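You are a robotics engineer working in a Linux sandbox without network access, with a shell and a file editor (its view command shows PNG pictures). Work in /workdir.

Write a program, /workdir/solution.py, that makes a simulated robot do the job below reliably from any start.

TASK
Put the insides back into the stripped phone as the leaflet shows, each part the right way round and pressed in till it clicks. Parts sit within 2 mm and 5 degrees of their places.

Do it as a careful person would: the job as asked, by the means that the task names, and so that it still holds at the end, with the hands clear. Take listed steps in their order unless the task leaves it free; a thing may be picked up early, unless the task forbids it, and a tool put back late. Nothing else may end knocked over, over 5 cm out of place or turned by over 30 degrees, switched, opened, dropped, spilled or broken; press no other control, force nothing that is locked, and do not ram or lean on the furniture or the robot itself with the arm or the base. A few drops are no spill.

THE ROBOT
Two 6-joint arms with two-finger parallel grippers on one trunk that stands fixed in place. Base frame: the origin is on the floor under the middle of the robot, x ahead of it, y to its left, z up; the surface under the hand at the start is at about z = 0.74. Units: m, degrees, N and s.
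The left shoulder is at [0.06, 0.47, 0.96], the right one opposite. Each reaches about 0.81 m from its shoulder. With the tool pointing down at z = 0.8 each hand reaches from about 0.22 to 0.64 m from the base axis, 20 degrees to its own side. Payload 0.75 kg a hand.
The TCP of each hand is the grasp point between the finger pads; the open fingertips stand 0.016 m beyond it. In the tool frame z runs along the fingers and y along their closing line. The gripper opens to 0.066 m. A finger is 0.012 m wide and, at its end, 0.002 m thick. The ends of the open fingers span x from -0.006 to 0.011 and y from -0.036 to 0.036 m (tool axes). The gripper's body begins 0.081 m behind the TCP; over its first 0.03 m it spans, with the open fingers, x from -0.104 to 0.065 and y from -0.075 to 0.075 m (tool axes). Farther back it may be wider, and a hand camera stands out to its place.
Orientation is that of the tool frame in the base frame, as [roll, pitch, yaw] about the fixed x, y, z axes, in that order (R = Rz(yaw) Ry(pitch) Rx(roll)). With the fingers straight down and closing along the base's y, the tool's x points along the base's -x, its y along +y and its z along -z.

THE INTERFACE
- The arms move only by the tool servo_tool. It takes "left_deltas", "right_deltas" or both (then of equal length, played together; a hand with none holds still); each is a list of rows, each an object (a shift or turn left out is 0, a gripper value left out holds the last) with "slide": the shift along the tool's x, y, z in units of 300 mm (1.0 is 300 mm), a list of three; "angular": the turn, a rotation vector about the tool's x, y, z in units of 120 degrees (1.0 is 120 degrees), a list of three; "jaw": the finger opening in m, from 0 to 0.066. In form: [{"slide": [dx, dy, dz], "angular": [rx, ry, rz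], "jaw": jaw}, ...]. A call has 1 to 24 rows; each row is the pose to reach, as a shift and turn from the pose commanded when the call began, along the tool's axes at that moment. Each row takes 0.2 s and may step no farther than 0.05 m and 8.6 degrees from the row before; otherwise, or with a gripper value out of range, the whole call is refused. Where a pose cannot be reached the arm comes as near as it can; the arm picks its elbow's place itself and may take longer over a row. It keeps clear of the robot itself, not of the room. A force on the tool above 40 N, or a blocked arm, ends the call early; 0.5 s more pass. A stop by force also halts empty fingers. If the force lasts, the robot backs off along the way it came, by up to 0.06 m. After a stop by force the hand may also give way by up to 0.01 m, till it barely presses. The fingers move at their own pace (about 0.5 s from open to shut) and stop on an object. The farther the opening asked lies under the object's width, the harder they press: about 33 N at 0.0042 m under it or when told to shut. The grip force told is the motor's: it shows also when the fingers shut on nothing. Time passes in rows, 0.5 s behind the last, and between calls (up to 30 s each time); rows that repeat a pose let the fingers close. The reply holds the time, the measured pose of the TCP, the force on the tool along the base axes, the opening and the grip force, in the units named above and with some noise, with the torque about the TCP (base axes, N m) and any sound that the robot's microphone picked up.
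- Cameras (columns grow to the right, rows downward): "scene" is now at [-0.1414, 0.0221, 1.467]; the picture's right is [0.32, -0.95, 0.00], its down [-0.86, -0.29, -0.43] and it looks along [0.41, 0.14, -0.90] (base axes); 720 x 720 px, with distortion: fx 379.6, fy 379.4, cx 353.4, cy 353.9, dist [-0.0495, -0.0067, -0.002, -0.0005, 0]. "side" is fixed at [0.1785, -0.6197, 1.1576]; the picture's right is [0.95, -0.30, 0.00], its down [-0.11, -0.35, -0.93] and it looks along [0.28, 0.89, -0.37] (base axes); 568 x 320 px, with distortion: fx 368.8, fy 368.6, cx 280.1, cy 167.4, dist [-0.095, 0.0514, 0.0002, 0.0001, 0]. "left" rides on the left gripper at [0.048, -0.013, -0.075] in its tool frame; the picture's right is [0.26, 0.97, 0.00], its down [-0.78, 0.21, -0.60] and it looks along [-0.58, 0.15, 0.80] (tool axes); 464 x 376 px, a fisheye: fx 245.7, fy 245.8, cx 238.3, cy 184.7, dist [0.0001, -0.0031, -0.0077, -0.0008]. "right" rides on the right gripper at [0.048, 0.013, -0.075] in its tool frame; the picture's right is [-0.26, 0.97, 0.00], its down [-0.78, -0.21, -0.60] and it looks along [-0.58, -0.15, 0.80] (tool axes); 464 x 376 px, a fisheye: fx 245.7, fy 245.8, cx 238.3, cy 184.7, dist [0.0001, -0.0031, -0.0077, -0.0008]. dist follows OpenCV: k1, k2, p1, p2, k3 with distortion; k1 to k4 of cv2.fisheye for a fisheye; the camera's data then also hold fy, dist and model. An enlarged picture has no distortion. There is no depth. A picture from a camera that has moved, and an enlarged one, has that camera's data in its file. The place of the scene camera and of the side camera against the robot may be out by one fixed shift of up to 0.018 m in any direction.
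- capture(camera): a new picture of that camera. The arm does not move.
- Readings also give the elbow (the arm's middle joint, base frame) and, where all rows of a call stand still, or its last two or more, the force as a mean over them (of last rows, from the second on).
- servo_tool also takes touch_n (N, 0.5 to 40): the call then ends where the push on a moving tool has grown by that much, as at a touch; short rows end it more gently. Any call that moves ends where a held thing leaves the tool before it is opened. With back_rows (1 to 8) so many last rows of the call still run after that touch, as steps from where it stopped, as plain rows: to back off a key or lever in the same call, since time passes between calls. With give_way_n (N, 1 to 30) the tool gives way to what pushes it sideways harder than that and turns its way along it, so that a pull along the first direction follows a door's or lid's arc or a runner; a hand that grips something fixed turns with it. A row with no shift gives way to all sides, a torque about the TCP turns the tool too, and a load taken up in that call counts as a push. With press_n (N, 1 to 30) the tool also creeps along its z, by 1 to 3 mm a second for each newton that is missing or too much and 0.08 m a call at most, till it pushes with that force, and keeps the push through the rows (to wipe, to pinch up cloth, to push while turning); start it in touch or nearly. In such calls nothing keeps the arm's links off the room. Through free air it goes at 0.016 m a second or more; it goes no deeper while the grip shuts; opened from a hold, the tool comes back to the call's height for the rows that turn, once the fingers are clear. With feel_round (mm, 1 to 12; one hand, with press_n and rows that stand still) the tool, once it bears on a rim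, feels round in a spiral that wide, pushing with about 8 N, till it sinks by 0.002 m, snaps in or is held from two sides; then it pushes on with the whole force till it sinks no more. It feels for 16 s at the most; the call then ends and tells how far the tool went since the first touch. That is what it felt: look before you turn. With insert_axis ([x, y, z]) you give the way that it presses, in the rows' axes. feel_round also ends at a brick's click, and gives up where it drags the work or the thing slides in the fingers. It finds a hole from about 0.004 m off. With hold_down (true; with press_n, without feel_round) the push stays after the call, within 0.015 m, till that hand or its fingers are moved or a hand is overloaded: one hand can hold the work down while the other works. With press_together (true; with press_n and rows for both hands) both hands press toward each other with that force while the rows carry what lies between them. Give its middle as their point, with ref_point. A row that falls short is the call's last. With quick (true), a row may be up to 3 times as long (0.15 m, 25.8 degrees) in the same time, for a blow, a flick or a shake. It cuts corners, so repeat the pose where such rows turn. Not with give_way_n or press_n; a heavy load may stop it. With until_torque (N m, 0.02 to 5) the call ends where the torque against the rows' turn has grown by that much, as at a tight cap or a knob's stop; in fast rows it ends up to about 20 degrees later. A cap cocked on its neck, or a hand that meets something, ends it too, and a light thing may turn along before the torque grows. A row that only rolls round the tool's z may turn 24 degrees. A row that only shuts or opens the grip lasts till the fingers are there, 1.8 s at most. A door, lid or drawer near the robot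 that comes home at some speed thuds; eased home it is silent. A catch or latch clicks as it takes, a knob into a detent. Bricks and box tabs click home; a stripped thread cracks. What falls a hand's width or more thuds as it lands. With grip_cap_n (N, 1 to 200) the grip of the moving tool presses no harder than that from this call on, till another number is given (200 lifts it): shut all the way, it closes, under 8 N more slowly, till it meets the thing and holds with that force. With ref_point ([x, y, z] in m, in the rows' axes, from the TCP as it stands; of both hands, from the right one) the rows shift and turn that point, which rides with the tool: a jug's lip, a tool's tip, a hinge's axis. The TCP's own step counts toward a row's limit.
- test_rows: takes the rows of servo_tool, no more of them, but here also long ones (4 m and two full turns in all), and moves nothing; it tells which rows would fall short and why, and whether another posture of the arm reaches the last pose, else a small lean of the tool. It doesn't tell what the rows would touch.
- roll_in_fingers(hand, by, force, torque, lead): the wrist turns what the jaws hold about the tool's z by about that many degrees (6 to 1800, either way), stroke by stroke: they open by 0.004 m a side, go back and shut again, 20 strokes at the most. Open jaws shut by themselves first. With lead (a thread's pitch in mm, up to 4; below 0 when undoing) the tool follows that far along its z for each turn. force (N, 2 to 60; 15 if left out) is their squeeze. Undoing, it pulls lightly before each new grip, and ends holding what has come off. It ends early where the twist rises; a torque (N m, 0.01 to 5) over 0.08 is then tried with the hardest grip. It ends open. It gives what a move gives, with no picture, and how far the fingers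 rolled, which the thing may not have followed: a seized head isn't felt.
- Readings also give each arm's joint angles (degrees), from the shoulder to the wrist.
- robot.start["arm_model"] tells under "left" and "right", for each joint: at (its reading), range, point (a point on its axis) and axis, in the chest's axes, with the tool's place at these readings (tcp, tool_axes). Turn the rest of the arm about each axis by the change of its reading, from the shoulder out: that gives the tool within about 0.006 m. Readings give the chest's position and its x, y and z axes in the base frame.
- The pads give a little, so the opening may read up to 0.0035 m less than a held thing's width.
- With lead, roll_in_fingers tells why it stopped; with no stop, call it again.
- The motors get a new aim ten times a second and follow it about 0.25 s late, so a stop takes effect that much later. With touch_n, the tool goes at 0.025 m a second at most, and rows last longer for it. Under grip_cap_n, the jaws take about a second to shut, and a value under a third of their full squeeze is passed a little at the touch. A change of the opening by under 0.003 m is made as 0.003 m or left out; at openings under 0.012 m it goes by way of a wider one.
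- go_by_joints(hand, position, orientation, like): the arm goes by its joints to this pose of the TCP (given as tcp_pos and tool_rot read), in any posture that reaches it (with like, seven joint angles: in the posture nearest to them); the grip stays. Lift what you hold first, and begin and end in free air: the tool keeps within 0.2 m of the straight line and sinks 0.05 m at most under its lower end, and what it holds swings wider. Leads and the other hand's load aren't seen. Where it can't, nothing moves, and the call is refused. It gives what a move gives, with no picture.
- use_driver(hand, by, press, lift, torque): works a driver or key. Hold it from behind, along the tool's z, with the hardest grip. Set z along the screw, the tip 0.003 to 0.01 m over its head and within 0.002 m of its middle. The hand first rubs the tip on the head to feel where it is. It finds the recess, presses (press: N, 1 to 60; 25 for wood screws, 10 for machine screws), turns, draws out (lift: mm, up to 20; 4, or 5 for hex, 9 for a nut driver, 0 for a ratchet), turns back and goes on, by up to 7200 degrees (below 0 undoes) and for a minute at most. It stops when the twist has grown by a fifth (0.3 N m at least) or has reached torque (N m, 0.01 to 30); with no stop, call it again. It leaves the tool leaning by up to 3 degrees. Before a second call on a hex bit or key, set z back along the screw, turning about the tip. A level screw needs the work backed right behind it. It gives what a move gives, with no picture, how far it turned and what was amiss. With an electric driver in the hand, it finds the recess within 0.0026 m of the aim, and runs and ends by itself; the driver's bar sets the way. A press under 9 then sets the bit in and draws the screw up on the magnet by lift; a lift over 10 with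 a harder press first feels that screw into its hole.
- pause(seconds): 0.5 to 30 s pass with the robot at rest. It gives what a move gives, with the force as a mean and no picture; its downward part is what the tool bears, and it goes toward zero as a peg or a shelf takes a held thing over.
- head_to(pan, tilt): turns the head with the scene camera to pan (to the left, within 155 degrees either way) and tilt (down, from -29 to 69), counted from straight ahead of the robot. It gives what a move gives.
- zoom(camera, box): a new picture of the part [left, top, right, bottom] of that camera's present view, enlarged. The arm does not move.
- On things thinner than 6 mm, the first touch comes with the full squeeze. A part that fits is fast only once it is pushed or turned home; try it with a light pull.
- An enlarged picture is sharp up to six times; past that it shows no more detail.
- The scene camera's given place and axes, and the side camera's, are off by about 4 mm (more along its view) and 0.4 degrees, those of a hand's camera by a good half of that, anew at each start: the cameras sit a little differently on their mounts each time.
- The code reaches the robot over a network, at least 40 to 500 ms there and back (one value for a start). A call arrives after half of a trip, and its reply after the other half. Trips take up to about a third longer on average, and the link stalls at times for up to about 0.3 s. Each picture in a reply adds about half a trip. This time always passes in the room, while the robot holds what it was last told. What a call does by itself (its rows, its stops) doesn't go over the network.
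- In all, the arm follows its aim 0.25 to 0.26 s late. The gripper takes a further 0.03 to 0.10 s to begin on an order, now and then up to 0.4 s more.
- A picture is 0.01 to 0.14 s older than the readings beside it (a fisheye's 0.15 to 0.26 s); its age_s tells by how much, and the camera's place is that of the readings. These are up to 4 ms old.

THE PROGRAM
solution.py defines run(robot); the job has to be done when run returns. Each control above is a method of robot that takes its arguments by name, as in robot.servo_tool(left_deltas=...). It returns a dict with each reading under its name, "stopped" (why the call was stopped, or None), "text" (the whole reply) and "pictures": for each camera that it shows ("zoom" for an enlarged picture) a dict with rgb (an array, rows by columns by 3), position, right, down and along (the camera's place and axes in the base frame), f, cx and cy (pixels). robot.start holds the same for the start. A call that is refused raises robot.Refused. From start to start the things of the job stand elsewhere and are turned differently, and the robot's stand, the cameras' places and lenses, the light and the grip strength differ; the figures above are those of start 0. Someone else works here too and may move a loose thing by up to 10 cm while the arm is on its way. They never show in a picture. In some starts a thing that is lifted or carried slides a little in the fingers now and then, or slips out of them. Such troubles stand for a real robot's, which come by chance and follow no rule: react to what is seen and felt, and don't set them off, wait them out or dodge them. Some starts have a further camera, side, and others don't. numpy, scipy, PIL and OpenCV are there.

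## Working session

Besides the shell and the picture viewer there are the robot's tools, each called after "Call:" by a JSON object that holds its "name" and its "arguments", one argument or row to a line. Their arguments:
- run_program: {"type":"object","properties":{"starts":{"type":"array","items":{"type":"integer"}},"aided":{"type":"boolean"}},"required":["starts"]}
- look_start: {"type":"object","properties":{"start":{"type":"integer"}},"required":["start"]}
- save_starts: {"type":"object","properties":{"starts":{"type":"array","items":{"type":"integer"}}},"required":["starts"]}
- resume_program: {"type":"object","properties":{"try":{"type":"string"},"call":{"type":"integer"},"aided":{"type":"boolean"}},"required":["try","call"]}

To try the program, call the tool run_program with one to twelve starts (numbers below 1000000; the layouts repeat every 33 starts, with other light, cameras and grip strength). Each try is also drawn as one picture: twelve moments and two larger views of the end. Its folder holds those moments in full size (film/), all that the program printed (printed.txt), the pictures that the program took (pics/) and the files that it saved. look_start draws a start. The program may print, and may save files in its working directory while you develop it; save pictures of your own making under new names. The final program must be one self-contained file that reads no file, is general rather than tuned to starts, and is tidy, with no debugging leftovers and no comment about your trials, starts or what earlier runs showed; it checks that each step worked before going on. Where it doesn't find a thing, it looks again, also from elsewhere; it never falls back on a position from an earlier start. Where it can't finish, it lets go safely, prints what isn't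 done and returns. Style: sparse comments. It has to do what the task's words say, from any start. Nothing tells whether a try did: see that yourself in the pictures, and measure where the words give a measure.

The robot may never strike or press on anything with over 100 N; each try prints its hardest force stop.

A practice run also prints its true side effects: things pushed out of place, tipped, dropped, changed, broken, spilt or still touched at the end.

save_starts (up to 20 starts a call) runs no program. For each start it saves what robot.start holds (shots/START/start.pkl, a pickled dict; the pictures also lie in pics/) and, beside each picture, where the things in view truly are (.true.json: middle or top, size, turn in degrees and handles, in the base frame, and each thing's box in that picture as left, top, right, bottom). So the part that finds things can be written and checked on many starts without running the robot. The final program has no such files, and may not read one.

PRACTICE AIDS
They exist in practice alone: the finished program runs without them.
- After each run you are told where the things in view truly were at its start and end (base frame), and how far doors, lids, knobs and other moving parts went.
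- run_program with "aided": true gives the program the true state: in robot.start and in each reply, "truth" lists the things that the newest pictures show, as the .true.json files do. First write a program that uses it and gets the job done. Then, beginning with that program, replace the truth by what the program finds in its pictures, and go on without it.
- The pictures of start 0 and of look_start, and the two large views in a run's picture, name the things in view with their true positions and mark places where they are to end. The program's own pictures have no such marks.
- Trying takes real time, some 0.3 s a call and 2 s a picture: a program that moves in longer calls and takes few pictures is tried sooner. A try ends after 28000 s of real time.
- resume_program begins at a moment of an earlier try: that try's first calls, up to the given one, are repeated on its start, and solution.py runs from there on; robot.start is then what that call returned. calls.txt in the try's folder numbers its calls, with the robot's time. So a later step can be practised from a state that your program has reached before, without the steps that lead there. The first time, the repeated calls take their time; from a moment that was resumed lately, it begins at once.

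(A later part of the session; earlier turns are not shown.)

View /workdir/runs/027_start3/film.png

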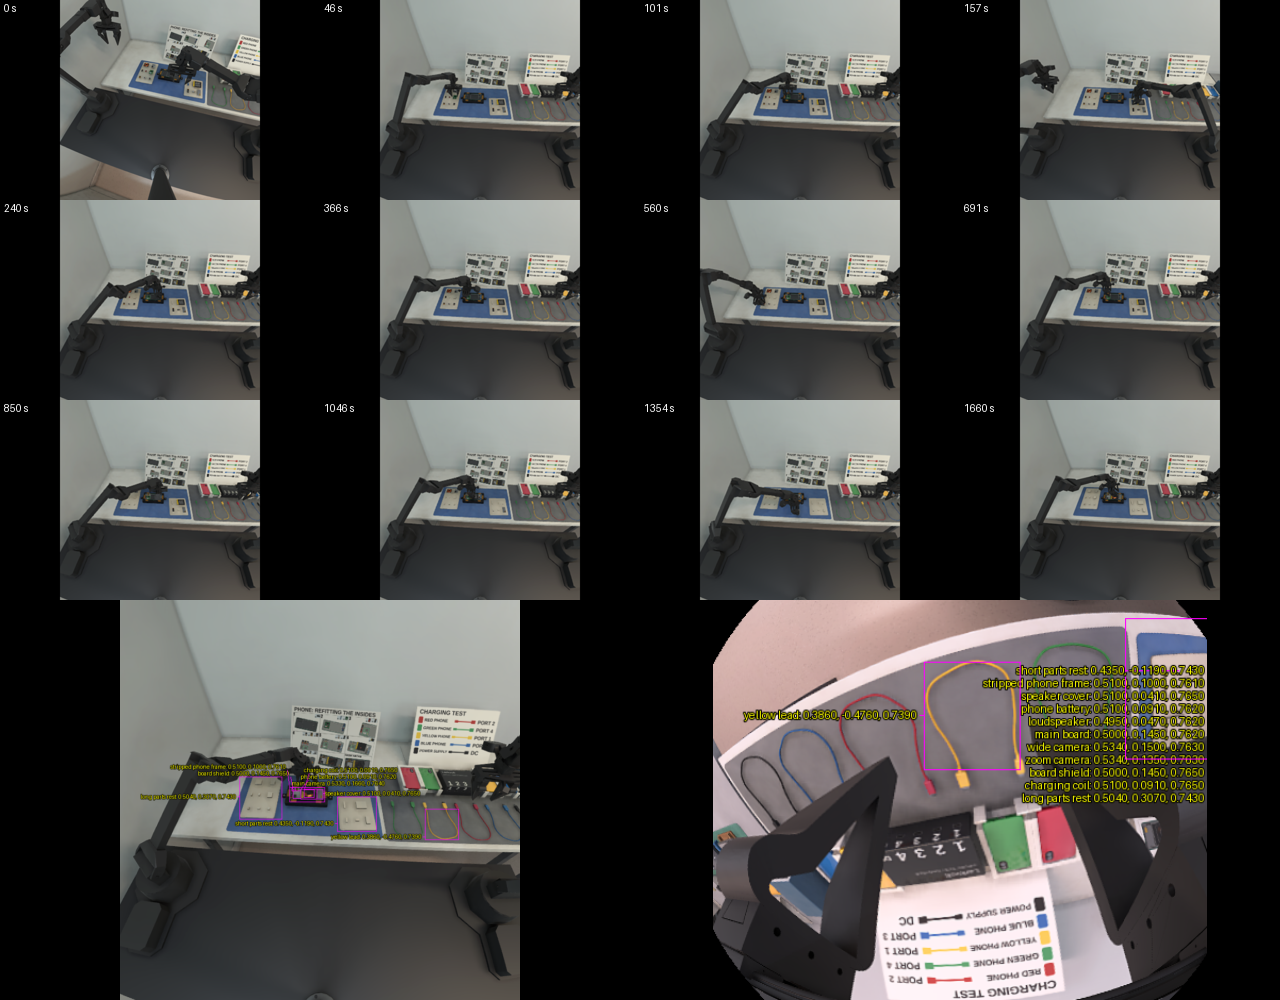

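```bash
cd /workdir && ls && cat mk.sh && wc -l src/*.py dev/*.py
```

```text
__pycache__
bak
dev
mk.sh
pics
runs
shots
solution.py
src
start0
sy.sh
tmp
#!/bin/sh
cd /workdir; for f in src/*.py "$@"; do cat $f; echo; echo; done > solution.py; python3 -m py_compile solution.py
   63 src/a_geom.py
   53 src/b_models.py
  212 src/c_vision.py
  113 src/c_wmodels.py
  144 src/d_arm.py
  174 src/e_hand.py
   92 src/f_plan.py
   93 src/f_survey.py
  182 src/g_job.py
   74 dev/base0.py
   54 dev/dbg.py
   16 dev/e1.py
   24 dev/e2.py
   32 dev/e3.py
   22 dev/e4.py
   21 dev/e5.py
   17 dev/e6.py
   19 dev/e7.py
   17 dev/e8.py
    4 dev/logmix.py
   44 dev/x1.py
   30 dev/x2.py
    8 dev/x3.py
   18 dev/x4.py
   31 dev/x_common.py
 1557 total
```

```bash
cd /workdir && cat src/a_geom.py src/b_models.py src/c_vision.py
```

```text
"""Refits the thirteen parts of a stripped phone in the leaflet's order.

Lengths are in mm and poses are 4 x 4 matrices.  The arms' readings are too coarse for the pockets,
so every grasp and every placing is aimed by fitting edge models to enlarged hand-camera pictures.
"""
import itertools

import cv2
import numpy as np
from scipy.spatial.transform import Rotation

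inv = np.linalg.inv
norm = np.linalg.norm


def pose(p=(0, 0, 0), R=None):
    T = np.eye(4)
    T[:3, 3] = p
    if R is not None:
        T[:3, :3] = R
    return T


def rot(v):
    return cv2.Rodrigues(np.array(v, float))[0]


def rotvec(R):
    return Rotation.from_matrix(R[:3, :3]).as_rotvec()


def flat(x=0.0, y=0.0, z=0.0, yaw=0.0):
    return pose((x, y, z), rot((0, 0, np.radians(yaw))))


def yaw_of(T):
    return np.degrees(np.arctan2(T[1, 0] - T[0, 1], T[0, 0] + T[1, 1]))


def tilt_of(T):
    return np.degrees(np.arccos(np.clip(T[2, 2], -1, 1)))


def apply(T, P):
    return np.asarray(P, float) @ T[:3, :3].T + T[:3, 3]


def twist(T):
    return np.r_[T[:3, 3], rotvec(T)]


def untwist(d):
    return pose(d[:3], rot(d[3:]))


def wrap(angle):
    return (angle + 180) % 360 - 180


def corners(w, h, z=0.0):
    return np.array([(a * w / 2, b * h / 2, z) for a, b in ((-1, -1), (1, -1), (1, 1), (-1, 1))])


ORANGE, GOLD, BLACK, GLASS = (230, 125, 40), (200, 160, 50), (45, 42, 45), (55, 55, 110)
STEEL, GREY, WHITE = (175, 170, 180), (130, 128, 132), (205, 198, 198)


def plug(y, w, h, z):
    return [(0, y, w, h, 0, z, z, ORANGE), (0, y, 0.61 * w, 0.63 * h, 0, z + 0.2, z + 0.25, GOLD)]


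def grille(y, w, count, z):
    return [(0, y + 1.81 * i, w, 0.92, 0, z, z + 0.1, GREY) for i in range(count)]


def camera_module(w, h, top, colour, lens):
    return [(0, 0, w, h, 1, 0.35, top - 1, colour), (0, 2, lens, lens, lens, top - 0.8, top, BLACK),
            (0, 2, 0.575 * lens, 0.575 * lens, lens, top + 0.2, top + 0.2, GLASS)
            ] + plug(2 - h / 2, 0.69 * w, 3.2, top - 0.8)


# Each part is a stack of slabs (x, y, width, length, corner radius, foot, top, colour), its body first.
SHAPES = {
    "main board": [(0, 0, 34, 46, 1, 0.3, 2.0, (40, 110, 65)), (-4, -12, 18, 11, 0.3, 3.4, 3.5, STEEL),
                   (3, 8, 14, 14, 0.3, 2.1, 3.35, BLACK), (12.5, -12, 3, 11, 0, 3.5, 3.5, GOLD),
                   (-11, 17, 7, 3, 0, 3.5, 3.5, GOLD)],
    "charging board": [(0, 0, 11, 54, 1, 0.3, 2.0, (45, 80, 150)), (0, -17, 5, 5, 0.3, 2.1, 3.3, BLACK),
                       (1.5, 0, 8, 9, 0.3, 3.1, 3.45, STEEL), (-2, 18, 3, 9, 0, 3.45, 3.45, GOLD)],
    "earpiece": [(0, 0, 9, 22, 1, 0.3, 4.35, BLACK)] + plug(8.15, 6.25, 4.4, 4.55) + grille(-8.1, 5.35, 6, 4.55),
    "front camera": camera_module(9, 16, 5, (170, 50, 40), 7.1),
    "main camera": camera_module(15, 18, 7, (150, 145, 155), 11.1),
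    "wide camera": camera_module(13, 18, 6.5, (170, 135, 40), 10.25),
    "zoom camera": camera_module(12, 18, 6.5, WHITE, 9.5),
    "loudspeaker": [(0, 0, 13, 34, 1, 0.3, 3.35, BLACK)] + plug(14.15, 9.1, 4.4, 3.55) + grille(-14.1, 7.8, 10, 3.55),
    "vibration motor": [(0, 0, 13, 24, 1, 0.3, 3.35, WHITE)] + plug(-9.15, 9, 4.3, 3.55),
    "battery": [(0, 0, 67.8, 57.8, 2, 0.8, 3.7, BLACK), (-28, 0, 10, 56, 1, 4.25, 4.3, (230, 190, 40))],
    "board shield": [(0, 0, 32, 44, 1.5, 0.3, 1.4, STEEL), (-7, -10, 12, 18, 1, 1.6, 1.6, BLACK)],
    "speaker cover": [(0, 0, 25, 56, 2, 0.3, 1.35, GREY), (6, -17, 8, 14, 1, 1.6, 1.6, GOLD)],
    "charging coil": [(0, 0, 46, 46, 5, 0.2, 1.0, BLACK), (0, 0, 40.85, 40.85, 41, 1.15, 1.15, ORANGE),
                      (0, 0, 20.9, 20.9, 21, 1.2, 1.2, BLACK), (-19, -17, 6, 8, 0, 1.15, 1.15, ORANGE)],
}

# The leaflet's order, and each part's place in the phone's frame.
PLACES = {
    "main board": (-45, -9.5), "charging board": (67, 0), "front camera": (-68.5, -22), "earpiece": (-68.5, 1),
    "main camera": (-65, 24.5), "wide camera": (-49, 24.5), "zoom camera": (-34.5, 24.5),
    "vibration motor": (53, 19), "loudspeaker": (53, -15), "battery": (9.5, 0),
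    "charging coil": (9.5, 0), "speaker cover": (60, 0), "board shield": (-45, -9.5),
}
COVERS = {"charging coil": 7.3, "speaker cover": 6.6, "board shield": 6.6}
FLOOR, RIBS, RIM = 3.0, 4.8, 7.5
MAT, PLATE, PEDESTAL = -20.0, -15.3, -7.0
REST_SIZES = ((150, 250), (150, 180))
LET_GO = 3.0
DROP = 2.9
HEADROOM = 1.2
class Edges:
    """Points along a model's edges, with the colour step expected from inside to outside.

    `side` is 1 where a point shows only if the wall over it faces the camera, -1 where it shows only
    if the wall under it faces away, and 0 where it always shows.
    """

    def __init__(self, point, along, out, step, side):
        self.point, self.along, self.out, self.step, self.side = point, along, out, step, side

    def fields(self):
        return self.point, self.along, self.out, self.step, self.side

    def __len__(self):
        return len(self.point)

    def __getitem__(self, keep):
        return Edges(*(a[keep] for a in self.fields()))

    def moved(self, T):
        R = T[:3, :3]
        return Edges(apply(T, self.point), self.along @ R.T, self.out @ R.T, self.step, self.side)

    @staticmethod
    def join(many):
        return Edges(*(np.concatenate(a) for a in zip(*(e.fields() for e in many))))

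    @staticmethod
    def round(slab, z, spacing, step=(0, 0, 0), side=0):
        x, y, w, h, r = slab[:5]
        if r >= w / 2:
            n = max(12, int(np.pi * round(w) / spacing))
            a = np.arange(n) * 2 * np.pi / n
            out = np.c_[np.cos(a), np.sin(a), 0 * a]
            point = out * w / 2
        else:
            point, out = [], []
            for nx, ny in ((1, 0), (0, 1), (-1, 0), (0, -1)):
                length = (h if nx else w) - 2 * max(r, 0.3)
                n = max(2, int(round(length) / spacing))
                for t in ((np.arange(n) + 0.5) / n - 0.5) * length:
                    point.append((nx * w / 2 - ny * t, ny * h / 2 + nx * t, 0))
                    out.append((nx, ny, 0))
            point, out = np.array(point), np.array(out, float)
        return Edges(point + (x, y, z), np.cross((0, 0, 1), out), out,
                     np.tile(np.array(step, float), (len(out), 1)), np.full(len(out), side))


def tint(change):
    """A relative change of colour, with its brightness, which gloss and shade upset, counting less."""
    return change - 0.7 * change.mean(-1, keepdims=True)


def hidden_by(box, T, points, eye):
    """Which points the box (low corner, high corner) at pose T hides from the eye."""
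    back = inv(T)
    p = apply(back, points)
    d = apply(back, eye) - p
    d[np.abs(d) < 1e-9] = 1e-9
    a, b = (np.array(box[0]) - p) / d, (np.array(box[1]) - p) / d
    near, far = np.minimum(a, b).max(1), np.maximum(a, b).min(1)
    return (near < far) & (far > 0)


class View:
    """An enlarged, undistorted picture; `free` marks the pixels that no finger covers."""

    def __init__(self, picture):
        self.rgb = np.asarray(picture["rgb"])
        self.f, self.centre = picture["f"], np.array([picture["cx"], picture["cy"]])
        self.image = cv2.GaussianBlur(self.rgb.astype(np.float32), (0, 0), 0.7)
        self.free = np.ones(self.rgb.shape[:2], np.uint8)

    def pixels(self, P):
        return self.f * P[..., :2] / np.maximum(P[..., 2:], 1.0) + self.centre

    def cover(self, P, margin):
        hull = cv2.convexHull(np.clip(self.pixels(P), -2e4, 2e4).round().astype(np.int32))
        cv2.fillConvexPoly(self.free, hull, 0)
        cv2.polylines(self.free, [hull], True, 0, 2 * int(margin) + 1)

    def shows(self, uv):
        rows, cols = self.free.shape
        u, v = uv.round().astype(int).T
        inside = (u > 3) & (v > 3) & (u < cols - 4) & (v < rows - 4)
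        return inside & (self.free[np.clip(v, 0, rows - 1), np.clip(u, 0, cols - 1)] > 0)


class Scan:
    """The picture's colour steps across each visible edge point, within `reach` mm of it."""

    def __init__(self, view, edges, T, reach):
        P = apply(T, edges.point)
        keep = view.shows(view.pixels(P)) & (P[:, 2] > 10)
        keep &= edges.side * ((edges.out @ T[:3, :3].T) * P).sum(1) <= 0
        self.view, self.index, self.edges = view, np.flatnonzero(keep), edges[keep]
        if not len(self.index):
            return
        e = self.edges.moved(T)
        self.uv = view.pixels(e.point)
        t = view.pixels(e.point + 0.1 * e.along) - self.uv
        t /= norm(t, axis=1, keepdims=True) + 1e-12
        n = t[:, ::-1] * (1, -1)
        self.normal = n * np.sign(((view.pixels(e.point + 0.1 * e.out) - self.uv) * n).sum(1))[:, None]
        self.scale = view.f / np.median(e.point[:, 2])
        self.half = int(reach * self.scale) + 3
        across = np.arange(-self.half - 1, self.half + 2)
        grid = self.uv[:, None] + self.normal[:, None] * across[None, :, None]
        colour = sum(cv2.remap(view.image, (grid + k * t[:, None]).astype(np.float32), None, cv2.INTER_CUBIC,
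                               borderMode=cv2.BORDER_REPLICATE) for k in (-1.6, 0, 1.6)) / 3
        slope = (colour[:, 2:] - colour[:, :-2]) / 2
        size = norm(slope, axis=2)
        change = tint(slope / (colour[:, 1:-1] + 25))
        agrees = (change * e.step[:, None]).sum(2) >= 0.1 * norm(change, axis=2) * norm(e.step, axis=1)[:, None]
        agrees &= view.shows(grid[:, 1:-1].reshape(-1, 2)).reshape(size.shape)
        a, b, c = size[:, :-2], size[:, 1:-1], size[:, 2:]
        peak = np.where((b > a) & (b >= c) & agrees[:, 1:-1] & (b > 1.5), b, 0)
        best = np.argsort(-peak, axis=1)[:, :6]
        offset = across[2:-2] + np.clip(0.5 * (a - c) / np.minimum(a - 2 * b + c, -1e-6), -0.5, 0.5)
        self.offset = np.take_along_axis(offset, best, 1)
        strength = np.take_along_axis(peak, best, 1)
        self.strength = strength ** 2 / (strength ** 2 + 25) * (strength / (strength[:, :1] + 1e-6)) ** 0.5

    def shift(self, T):
        """How far each point has moved across its edge (px) at pose T, and the Jacobian of that."""
        P = apply(T, self.edges.point)
        g = np.c_[self.normal, -(self.normal * P[:, :2]).sum(1) / P[:, 2]] * (self.view.f / P[:, 2:]) @ T[:3, :3]
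        return ((self.view.pixels(P) - self.uv) * self.normal).sum(1), np.c_[g, np.cross(self.edges.point, g)]

    def nearest(self, shift, sigma):
        gap = self.offset - shift[:, None]
        weight = self.strength * np.exp(-0.5 * (gap / max(sigma * self.scale, 0.8)) ** 2)
        k = weight.argmax(1)[:, None]
        return np.take_along_axis(gap, k, 1)[:, 0], np.take_along_axis(weight, k, 1)[:, 0]


class Fit:
    """The pose of an edge model in the camera.

    `slack` says how far (mm, degrees) it may be expected to lie from T along its own axes.
    """

    def __init__(self, views, edges, T, reach, slack):
        prior, hold = T, np.diag(np.r_[slack[:3], np.radians(slack[3:])] ** -2.0)
        self.T, self.quality = T, 0.0
        while True:
            scans = [s for s in (Scan(v, edges, T, reach) for v in views) if len(s.index)]
            if not scans:
                return
            last = reach <= 0.5
            for sigma in np.geomspace(reach / 2, 0.07 if last else reach / 7, 6):
                info, pull = hold.copy(), hold @ twist(inv(T) @ prior)
                for scan in scans:
                    shift, J = scan.shift(T)
                    gap, weight = scan.nearest(shift, sigma)
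                    weight /= (0.7 + 0.08 * scan.scale) ** 2 + 4 * ((sigma - 0.07) * scan.scale) ** 2
                    info += J.T @ (J * weight[:, None])
                    pull += J.T @ (gap * weight)
                T = T @ untwist(np.linalg.solve(info, pull))
            if last:
                break
            reach = max(reach / 2.5, 0.5)
        weight = np.concatenate([scan.nearest(scan.shift(T)[0], 0.12)[1] for scan in scans])
        self.T, self.quality = T, np.tanh(3 * weight).sum() / (len(weight) + 10)


def candidates(view, edges, T, radius, turn, cell, scales, count):
    """Likely poses of a model in the camera, within `radius` mm of T in its plane.

    `turn` is a list of turns to try, or the widest turn, in degrees.
    """
    level, eye = np.median(edges.point[:, 2]), inv(T)[:3, 3]
    size = int(1.25 * norm(edges.point[:, :2], axis=1).max() / cell) + 4
    half = size + int(radius / cell) + 1
    K = np.array([[view.f, 0, view.centre[0]], [0, view.f, view.centre[1]], [0, 0, 1]])
    H = K @ np.c_[cell * T[:3, :2], apply(T, (-half * cell, -half * cell, level))]
    blurred = cv2.GaussianBlur(view.image, (0, 0), 0.4 * cell * view.f / norm(eye))
    top, free = (cv2.warpPerspective(a, H, (2 * half + 1,) * 2, flags=cv2.WARP_INVERSE_MAP | cv2.INTER_LINEAR)
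                 for a in (blurred, view.free))
    slope = cv2.Sobel(top, -1, 1, 0) + 1j * cv2.Sobel(top, -1, 0, 1)
    slope = tint(slope / (top + 25))
    slope *= cv2.erode(free, np.ones((5, 5)))[..., None] / np.hypot(norm(slope, axis=2, keepdims=True), 0.25)
    doubled = np.dstack([slope, (slope ** 2).sum(2)]).astype(np.complex64)
    planes = [cv2.GaussianBlur(a, (0, 0), 0.6) for a in (doubled.real, doubled.imag)]
    stride = np.degrees(2.4 / size)
    if np.isscalar(turn):
        turn = stride * np.arange(-round(turn / stride), round(turn / stride) + 1)
    found = []
    for yaw in turn:
        e = edges.moved(flat(yaw=yaw))
        e = e[e.side * (e.out * (e.point - eye)).sum(1) <= 0]
        at = e.point + (eye - e.point) * ((level - e.point[:, 2]) / (eye[2] - e.point[:, 2]))[:, None]
        out = e.out[:, :1] + 1j * e.out[:, 1:2]
        value = np.c_[e.step / (norm(e.step, axis=1, keepdims=True) + 1e-9) * out, out ** 2]
        for scale in scales:
            stencil = np.zeros((2 * size + 1, 2 * size + 1, 4), np.complex64)
            u, v = np.clip(np.round(at[:, :2] * scale / cell).astype(int) + size, 0, 2 * size).T
            np.add.at(stencil, (v, u), value / len(e))
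            score = sum(cv2.matchTemplate(a, b.copy(), cv2.TM_CCORR)
                        for a, b in zip(planes, (stencil.real, stencil.imag)))
            v, u = np.nonzero(score == cv2.dilate(score, np.ones((5, 5))))
            for k in np.argsort(-score[v, u])[:count]:
                found.append((score[v[k], u[k]], *(np.array([u[k], v[k]]) + size - half) * cell, yaw, scale))
    best = []
    for c in sorted(found, reverse=True):
        if len(best) < count and all(np.hypot(c[1] - b[1], c[2] - b[2]) > 3 * cell or abs(wrap(c[3] - b[3])) > 3 * stride
                                     for b in best):
            best.append(c)
    poses = [T @ flat(x, y, level, yaw) for _, x, y, yaw, _ in best]
    return [pose(P[:3, 3] / b[4], P[:3, :3]) @ flat(z=-level) for P, b in zip(poses, best)]
```

```bash
cd /workdir && cat src/c_wmodels.py src/d_arm.py src/e_hand.py
```

```text
class Model:
    """A thing's edges, the boxes (low corner, high corner) that it fills, and its patches of colour."""

    def __init__(self, edges, boxes=(), patches=()):
        self.edges, self.boxes, self.patches = Edges.join(edges), boxes, patches
        self.radius = norm(self.edges.point[:, :2], axis=1).max()

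    def hidden(self, points, T, others):
        eye, hidden = inv(T)[:3, 3], np.zeros(len(points), bool)
        for model, at in [(self, T), *others]:
            for box in model.boxes:
                hidden |= hidden_by(box, inv(T) @ at, points, eye)
        return hidden

    def visible(self, T, others=()):
        return self.edges[~self.hidden(self.edges.point, T, others)]

    def colours(self, view, T):
        for points, colour in self.patches:
            uv = view.pixels(apply(T, points[~self.hidden(points, T, ())]))
            u, v = uv[view.shows(uv)].round().astype(int).T
            if len(u):
                yield np.median(view.rgb[v, u], axis=0), colour

    def likeness(self, view, T):
        """How well the patches' colours agree with the picture, whatever the light: from 0 to 1."""
        off = np.array([np.log((seen + 25) / np.add(colour, 25)) for seen, colour in self.colours(view, T)])
        if len(off) < 2:
            return 0.5 if self.patches else 1.0
        off -= off.mean(0)
        off -= 0.5 * off.mean(1, keepdims=True)
        return 1 / (1 + (off ** 2).mean() / 0.06)

    def find(self, views, T, radius, turn=8, others=(), scales=(1.0,), slack=(10, 0.1), count=4):
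        """The best fit within `radius` mm of T; `slack` is how loosely its height and tilt are held."""
        cell = max(self.radius / 40, 0.5, norm(T[:3, 3]) / views[0].f)
        starts = [(T, 0.5), (T, 1.2), (T, min(radius, 3))]
        if radius > 3:
            found = candidates(views[0], self.visible(T, others), T, radius, turn, cell, scales, count)
            starts = starts[1:2] + [(S, 2.4 * cell) for S in found]
        fits = [Fit(views, self.visible(S, others), S, reach, (10, 10, *slack, slack[1], 10)) for S, reach in starts]
        for fit in fits:
            fit.score = fit.quality * self.likeness(views[0], fit.T)
        return max(fits, key=lambda fit: fit.score)


def outside(slab, points):
    """How far points lie outside a slab's outline."""
    r = min(slab[4], slab[2] / 2)
    d = np.abs(points[:, :2] - slab[:2]) - np.divide(slab[2:4], 2) + r
    return norm(np.maximum(d, 0), axis=1) + np.minimum(d.max(1), 0) - r


def part_model(name):
    slabs = SHAPES[name]
    spacing = np.clip(max(slabs[0][2:4]) / 45, 0.5, 1)
    grid = np.mgrid[-8:9, -8:9, :1].reshape(3, -1).T / 18
    edges, boxes, patches = [], [], []
    for i, slab in enumerate(slabs):
        x, y, w, h, r, foot, top, colour = slab
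        under = [s for s in slabs[:i] if np.all(2 * np.abs(np.subtract(s[:2], (x, y))) + (w, h) <= s[2:4])]
        step = tint(np.log(np.add(under[-1][7], 25) / np.add(colour, 25))) if under else (0, 0, 0)
        edges += [Edges.round(slab, foot, spacing, step, 1), Edges.round(slab, top, spacing, step, -1)]
        half = np.array([w, h]) / 2 - 0.3 * min(r, w / 2) - 0.05
        if top - foot > 0.5:
            edges.append(Edges.round(slab, top, spacing, side=1))
            boxes.append(((*((x, y) - half), foot), (*((x, y) + half), top - 0.05)))
        points = grid * (w, h, 0) + (x, y, top)
        depth = np.min([-outside(slab, points)] + [outside(s, points) for s in slabs[i + 1:]], axis=0)
        if depth.max() > 0.9:
            patches.append((points[depth > min(0.6 * depth.max(), 1.5)], colour))
    return Model(edges, boxes, patches)


def phone_model(holder):
    """The frame has a little play in its holder, so the holder helps only to find it."""
    edges = [Edges.round((*at, *np.add(SHAPES[name][0][2:4], 0.75), 0), RIBS, 1, (1, 1, 1))
             for name, at in PLACES.items() if name not in COVERS]
    edges += [Edges.round((0, 0, 147.86, 68.86, 4), z, 1, (-2, 1, 0), side) for z, side in ((RIM, 1), (RIBS, -1))]
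    edges += [Edges.round((0, 0, 152, 74, 6), RIM, 1, (1, -1.3, 0))]
    if holder:
        edges += [Edges.round((0, 0, 189.5, 111.6, 6), -0.5, 3)]
        for a in (-1, 1):
            edges += [Edges.round((55 * a, 44.2 * b, 23.8, 11.4, 1), 5, 1, (-1, 0, 0.3)) for b in (-1, 1)]
            edges += [Edges.round((83 * a, 0, 11.8, 39.9, 1), 5, 1, (-1, 0, 0.3)),
                      Edges.round((107.4 * a, 0, 9.2, 9.2, 9), -14, 1, (-1, -1, -1))]
    return Model(edges, [((-75.9, -36.9, 0), (75.9, -34.6, 7.4)), ((-75.9, 34.6, 0), (75.9, 36.9, 7.4)),
                         ((-75.9, -36.9, 0), (-74.1, 36.9, 7.4)), ((74.1, -36.9, 0), (75.9, 36.9, 7.4)),
                         ((-94, -54, -20), (94, 54, -1))])


def finger(side, opening, up):
    """A finger's section at a height over its tip: inner near, inner far, outer far and outer near corner."""
    inner, outer = opening / 2 - 0.09 + 0.097 * up, opening / 2 + 1.58 + 0.464 * up
    near, far = -5 - 0.185 * up, 5 + 0.353 * up
    return np.array([(near, inner, up), (far, inner, up), (far, outer, up), (near, outer, up)]) * (1, side, 1)


def finger_edges(opening):
    edges = []
    for s in (-1, 1):
        low, high, inward = finger(s, opening, 0), finger(s, opening, 22), (0, -s, 0.097)
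        for a, b, out, side, n in ((low[3], high[3], (-1, s, 0), 0, 22), (low[0], low[3], (-1, 0, -1), 0, 3),
                                   (low[0], low[1], inward, 1, 16), (low[1], high[1], inward, 1, 22),
                                   (low[0], high[0], inward, -1, 22)):
            edges.append(Edges(np.linspace(a, b, n + 2)[1:-1], np.tile((b - a) / norm(b - a), (n, 1)),
                               np.tile(np.array(out, float), (n, 1)), np.ones((n, 3)), np.full(n, side)))
    return Edges.join(edges)


PARTS = {name: part_model(name) for name in PLACES}
PHONE, FRAME = phone_model(True), phone_model(False)
RESTS = [Model([Edges.round((0, 0, *size, 8), 0, 2.5, (-1, -1, -1))]) for size in REST_SIZES]
TIP = pose((4, 0, 16), np.diag([-1.0, 1, -1]))
JOINTS = [0, 1, 3, 4, 5, 6]
BAND = np.radians([0.15, 0.85, 0.25, 0.13, 0.17, 0.18])
STIFFNESS = 1000 * np.array([250, 220, 330, 80, 125, 40])  # N mm per radian
CLEAR = 38.0


class Setback(Exception):
    """A step didn't work."""


def turn(axis, u, v):
    return np.arctan2(axis @ np.cross(u, v), u @ v - (axis @ u) * (axis @ v))


class Chain:
    """An arm's kinematics, out to the tip frame: between the fingertips, z up the fingers, y across."""

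    def __init__(self, model, chest):
        self.at, self.range = np.radians(model["at"])[JOINTS], np.radians(model["range"])[JOINTS]
        self.point = apply(chest, 1000 * np.array(model["point"])[JOINTS])
        self.axis = np.array(model["axis"])[JOINTS] @ chest[:3, :3].T
        self.axis /= norm(self.axis, axis=1, keepdims=True)
        axes = Rotation.from_matrix(np.transpose(model["tool_axes"])).as_matrix()
        self.home = chest @ pose(1000 * np.array(model["tcp"]), axes) @ TIP
        self.shoulder, self.wrist = self.point[1], apply(inv(self.home), self.point[4])

    def links(self, q):
        T, axes, points = np.eye(4), [], []
        for axis, point, angle in zip(self.axis, self.point, q - self.at):
            axes.append(T[:3, :3] @ axis)
            points.append(apply(T, point))
            R = rot(axis * angle)
            T = T @ pose(point - R @ point, R)
        return T @ self.home, np.array(axes), np.array(points)

    def solve(self, T):
        """Joint angles for a tip pose, or None where it is out of reach."""
        a, upper, fore = self.axis, self.point[2] - self.shoulder, self.point[4] - self.point[2]
        w = apply(T, self.wrist) - self.shoulder
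        bend = (w @ w - upper @ upper - fore @ fore) / (2 * norm(upper) * norm(fore))
        if abs(bend) > 0.975:
            return None
        d = np.zeros(6)
        d[0] = turn(a[0], upper + fore, w)
        d[2] = np.arccos(bend) - turn(a[2], upper, fore)
        d[1] = turn(a[1], upper + rot(a[2] * d[2]) @ fore, rot(-a[0] * d[0]) @ w)
        R = (rot(a[0] * d[0]) @ rot(a[1] * d[1]) @ rot(a[2] * d[2])).T @ T[:3, :3] @ self.home[:3, :3].T
        d[4] = np.arccos(np.clip(a[3] @ R @ a[5], -1, 1)) - turn(a[4], a[3], a[5])
        d[3] = turn(a[3], rot(a[4] * d[4]) @ a[5], R @ a[5])
        d[5] = turn(a[5], a[4], (rot(a[3] * d[3]) @ rot(a[4] * d[4])).T @ R @ a[4])
        q = np.radians(wrap(np.degrees(self.at + d)))
        return q if np.all((q > self.range[:, 0] + 0.02) & (q < self.range[:, 1] - 0.02)) else None


class Arm(Chain):
    """Drives the readings to a pose, allowing for the band within which each joint sticks."""

    def __init__(self, robot, hand):
        start = robot.start
        super().__init__(start["arm_model"][hand],
                         pose(1000 * np.array(start["chest position"]), np.transpose(start["chest axes"])))
        self.robot, self.hand = robot, hand
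        self.sag, self.band = np.radians([0, 1.2, 0.25, 0, 0.05, 0]), BAND
        self.extra, self.clicks = np.zeros(6), 0
        self.read(start)
        self.aim = self.q - self.sag

    def read(self, reply):
        def value(name):
            return np.array(reply[f"{self.hand}_{name}"], float)

        self.reply, self.angles, self.force = reply, value("joint angles"), value("ft_force")
        self.clicks += any(line.startswith("heard") and ("snap" in line or "click" in line)
                           for line in reply.get("text", "").splitlines())
        self.still = False
        self.width, self.squeeze = 1000 * value("gripper_width"), value("gripper_force")
        tcp = pose(1000 * value("tcp_pos"), Rotation.from_euler("xyz", value("tool_rot"), degrees=True).as_matrix())
        q = np.radians(self.angles[JOINTS])
        T, axes, points = self.links(q)
        T = T @ inv(TIP)
        J = np.vstack([np.cross(axes, T[:3, 3] - points).T, np.degrees(axes.T), np.degrees(np.eye(6))])
        off = np.r_[(tcp - T)[:3, 3], np.degrees(rotvec(tcp @ inv(T))), np.zeros(6)]
        self.q = q + np.linalg.lstsq(J, off, rcond=None)[0]
        self.tip = self.links(self.q)[0]

    def command(self, aim, wanted):
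        T, before = self.links(aim)[0] @ inv(TIP), self.q
        like = self.angles.copy()
        like[JOINTS] = np.degrees(aim)
        try:
            self.read(self.robot.go_by_joints(
                hand=self.hand, position=(T[:3, 3] / 1000).tolist(), like=like.tolist(),
                orientation=Rotation.from_matrix(T[:3, :3]).as_euler("xyz", degrees=True).round(4).tolist()))
        except self.robot.Refused as refusal:
            raise Setback(str(refusal)) from refusal
        if self.reply["stopped"]:
            self.aim = self.q
            raise Setback(self.reply["stopped"])
        self.aim, moved, way = aim, self.q - before, np.sign(wanted)
        slid = moved * way > np.radians([0.015, 0.08, 0.06, 0.06, 0.06, 0.08])
        self.extra = np.where(slid, 0, np.clip(self.extra * way, 0, 0.007) + 0.3 * BAND) * way
        if np.abs(moved).max() < 0.1:
            off = (self.q - aim - self.sag + way * self.band) * slid
            self.sag += 0.3 * off
            self.band = np.clip(self.band - 0.2 * way * off, 0.5 * BAND, 2 * BAND)

    def step(self, change):
        """Moves the joints by `change`, holding the idle ones in the middle of their bands."""
        way, centred = np.sign(change), self.q + change - self.sag
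        aim = centred + way * (self.band + np.maximum(self.extra * way, 0))
        if not change[1::2].any():
            # A command that keeps the last one's orientation lands with much less scatter.
            keep = self.links(self.aim)[0]
            if np.any(np.abs(self.turned(centred, keep) - centred) > np.radians([1, 0.35, 1, 0.12, 1, 0.2])):
                keep = self.links(centred)[0]
            aim = self.turned(aim, keep)
        self.command(aim, change)

    def turned(self, q, T):
        q = q.copy()
        for _ in range(3):
            now, axes, _ = self.links(q)
            q[1::2] += np.linalg.solve(axes[1::2].T, rotvec(T @ inv(now)))
        return q

    def error(self, T, point):
        return np.r_[apply(T, point) - apply(self.tip, point), np.degrees(rotvec(T @ inv(self.tip)))]

    def nudge(self, T, within, point=(0, 0, 0)):
        """One step toward T by the joints that are worth unsticking for it."""
        _, axes, points = self.links(self.q)
        J = np.vstack([np.cross(axes, apply(self.tip, point) - points).T, np.degrees(axes.T)]) / np.c_[within]
        error = self.error(T, point) / within
        best, lowest = None, np.inf
        for code in range(1, 64):
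            free = (code >> np.arange(6)) & 1 > 0
            change = np.zeros(6)
            change[free] = np.linalg.lstsq(J[:, free], error, rcond=None)[0]
            left = np.abs(J @ change - error)
            cost = 0.3 * left @ left + 30 * max(left.max() - 0.85, 0) + 0.1 * free.sum() + free[1::2].any() + free[1]
            if cost < lowest:
                best, lowest = change, cost
        self.step(best)
def camera_pose(picture):
    axes = np.c_[picture["right"], picture["down"], picture["along"]]
    return pose(1000 * np.array(picture["position"]), Rotation.from_matrix(axes).as_matrix())


class Hand(Arm):
    """An arm with its camera, commanded in the phone's frame; sightings correct its readings."""

    def __init__(self, robot, hand):
        super().__init__(robot, hand)
        self.lens = robot.start["pictures"][hand]
        self.mount = inv(self.tip) @ camera_pose(self.lens)
        self.frame, self.slant, self.calibrated = np.eye(4), np.eye(3), False

    @property
    def place(self):
        T = inv(self.frame) @ self.tip
        return pose(T[:3, 3], self.slant @ T[:3, :3])

    @property
    def camera(self):
        return self.place @ self.mount

    def reading(self, T):
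        return self.frame @ pose(T[:3, 3], self.slant.T @ T[:3, :3])

    def correct(self, T):
        axes = self.frame[:3, :3]
        self.slant = T[:3, :3] @ self.tip[:3, :3].T @ axes
        self.frame = pose(self.tip[:3, 3] - axes @ T[:3, 3], axes)

    def outward(self, point):
        out = (point - apply(inv(self.frame), self.shoulder)) * (1, 1, 0)
        return out / norm(out)

    def attainable(self, T, point=(0, 0, 0), spare=0.0, leans=range(50)):
        """T, leant about a point of the tool as far as the arm needs, with that lean and the joints."""
        centre = apply(T, point)
        out = self.outward(centre)
        for lean in leans:
            U = pose(centre, rot(np.cross(out, (0, 0, np.radians(lean))))) @ pose(-centre) @ T
            q = self.solve(self.reading(pose(spare * out) @ U))
            if q is not None:
                return U, lean, q
        raise Setback("out of reach")

    def go(self, T, within=3.0):
        T, _, q = self.attainable(T)
        for _ in range(4):
            if np.abs(self.error(self.reading(T), (0, 0, 0))).max() < within:
                break
            self.step(q - self.q)

    def settle(self, T, within, point=(0, 0, 0)):
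        """Creeps to T; gives False where something bears the hand before it gets there."""
        T, stalls = self.reading(self.attainable(T, point)[0]), 0
        for _ in range(25):
            error = self.error(T, point)
            if np.all(np.abs(error) < within) or stalls > 2:
                break
            self.nudge(T, np.array(within), point)
            stalls = stalls + 1 if self.error(T, point)[2] < min(error[2] + 0.15, -within[2]) and self.extra[1] > 0 else 0
        return stalls <= 2

    def rise(self, height=CLEAR):
        T = self.place
        if T[2, 3] < height - 4:
            self.step(np.radians([0, -0.05, 0, 0, 0, 0]))
            self.go(flat(z=height - T[2, 3]) @ T)

    def travel(self, T):
        """Goes over everything on the table to above T."""
        self.rise()
        T, _, goal = self.attainable(flat(z=max(CLEAR - T[2, 3], 0)) @ T)
        way = np.linspace(self.q, goal, 7)[1:-1]
        poses = [inv(self.frame) @ self.links(q)[0] for q in way]
        if min(U[2, 3] for U in poses) < CLEAR - 6:
            for q, U in zip(way, poses):
                q[1] -= max(CLEAR + 5 - U[2, 3], 0) / norm(((self.frame @ U)[:3, 3] - self.shoulder)[:2])
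                self.step(q - self.q)
        self.go(T)

    def rest(self):
        if not self.still:
            self.read(self.robot.pause(seconds=0.5))
            self.still = True

    def jaw(self, opening, squeeze=15):
        rows = [{"jaw": float(np.clip(opening, 0, 66)) / 1000}] * 2
        self.read(self.robot.servo_tool(**{f"{self.hand}_deltas": rows}, grip_cap_n=squeeze))

    def view(self, points):
        """An enlarged picture round points given in the camera's frame."""
        r = np.hypot(points[:, 0], points[:, 1]) + 1e-9
        uv = points[:, :2] * (np.arctan2(r, points[:, 2]) / r)[:, None] * self.lens["f"]
        uv += self.lens["cx"], self.lens["cy"]
        low = np.clip(uv.min(0), (30, 0), (390, 290))
        high = np.clip(uv.max(0), low + 36, (440, 340))
        return View(self.robot.zoom(camera=self.hand, box=[int(a) for a in (*low, *high)])["pictures"]["zoom"])

    def look(self, points):
        """A view of points in the phone's frame, with the fingers masked."""
        self.rest()
        view = self.view(apply(inv(self.camera), points))
        for side in (-1, 1):
            hull = np.vstack([finger(side, self.width, up) for up in (0, 65)])
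            view.cover(apply(inv(self.mount), hull), 2 + 0.003 * view.f)
        return view

    def calibrate(self):
        """Finds the camera's place against the fingertips from their outlines."""
        self.rest()
        T, edges = inv(self.mount), finger_edges(self.width)
        around = np.vstack([corners(20, 18, -6), corners(20, 26, 24)])
        views = [self.view(apply(T @ flat(0, side * self.width / 2), around)) for side in (-1, 1)]
        fit = max((Fit(views, edges, T @ flat(0, y, z), 3, (5, 5, 5, 0.1, 0.1, 0.1))
                   for y in (-3, 0, 3) for z in (-6, -2, 2)), key=lambda fit: fit.quality)
        if fit.quality > 0.75:
            self.mount, self.calibrated = inv(fit.T), True

    def feel(self, depth=20):
        """Sinks till something bears the hand."""
        T, stalls = self.place, 0
        while stalls < 2 and self.place[2, 3] > T[2, 3] - depth:
            z = self.place[2, 3]
            self.step(self.attainable(flat(z=z - 1.5 - T[2, 3]) @ T)[2] - self.q)
            stalls = stalls + 1 if self.place[2, 3] > z - 0.3 else 0

    def push(self, T, point):
        """Sets a point of the tool down at pose T and bears straight down on it, harder till it clicks."""
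        clicks = self.clicks
        self.settle(flat(z=1.5) @ T, (0.4, 0.4, 0.6, 1.5, 1.5, 3), point)
        self.step(self.attainable(flat(z=-0.5) @ T, point)[2] - self.q)
        rest, (tip, axes, points) = self.q - self.sag, self.links(self.q)
        load = -np.cross(axes, apply(tip, point) - points)[:, 2] / STIFFNESS
        for force in (10, 16, 22, 27, 31, 35):
            self.command(rest + force * load, np.zeros(6))
            if self.clicks > clicks or norm(self.force) > 35:
                break
        self.command(rest + 4 * load, np.zeros(6))
        return self.clicks > clicks


class Head:
    """The scene camera."""

    def __init__(self, robot):
        self.robot, self.lens, self.frame = robot, robot.start["pictures"]["scene"], np.eye(4)

    @property
    def camera(self):
        return inv(self.frame) @ camera_pose(self.lens)

    def face(self, point):
        x, y, z = apply(self.frame, point) - camera_pose(self.lens)[:3, 3]
        self.robot.head_to(pan=float(np.degrees(np.arctan2(y, x))),
                           tilt=float(min(np.degrees(np.arctan2(-z, np.hypot(x, y))), 68)))
        self.lens = self.robot.capture(camera="scene")["pictures"]["scene"]

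    def look(self, points):
        P = apply(inv(self.camera), points)
        uv = self.lens["f"] * P[:, :2] / P[:, 2:] + (self.lens["cx"], self.lens["cy"])
        size = np.array(np.shape(self.lens["rgb"])[1::-1])
        low = np.clip(uv.min(0), 0, size - 60)
        high = np.clip(uv.max(0), low + 50, size - 1)
        return View(self.robot.zoom(camera="scene", box=[int(a) for a in (*low, *high)])["pictures"]["zoom"])


def sight(eye, model, W, radius, views=None, others=(), **options):
    """Looks for a thing within `radius` mm of the pose W; gives its pose and how well it fits."""
    views = views or [eye.look(apply(W, corners(*[1.5 * model.radius + 2 * radius + 8] * 2)))]
    back = inv(eye.camera)
    fit = model.find(views, back @ W, radius, others=[(other, back @ T) for other, T in others], **options)
    return eye.camera @ fit.T, fit.score
```

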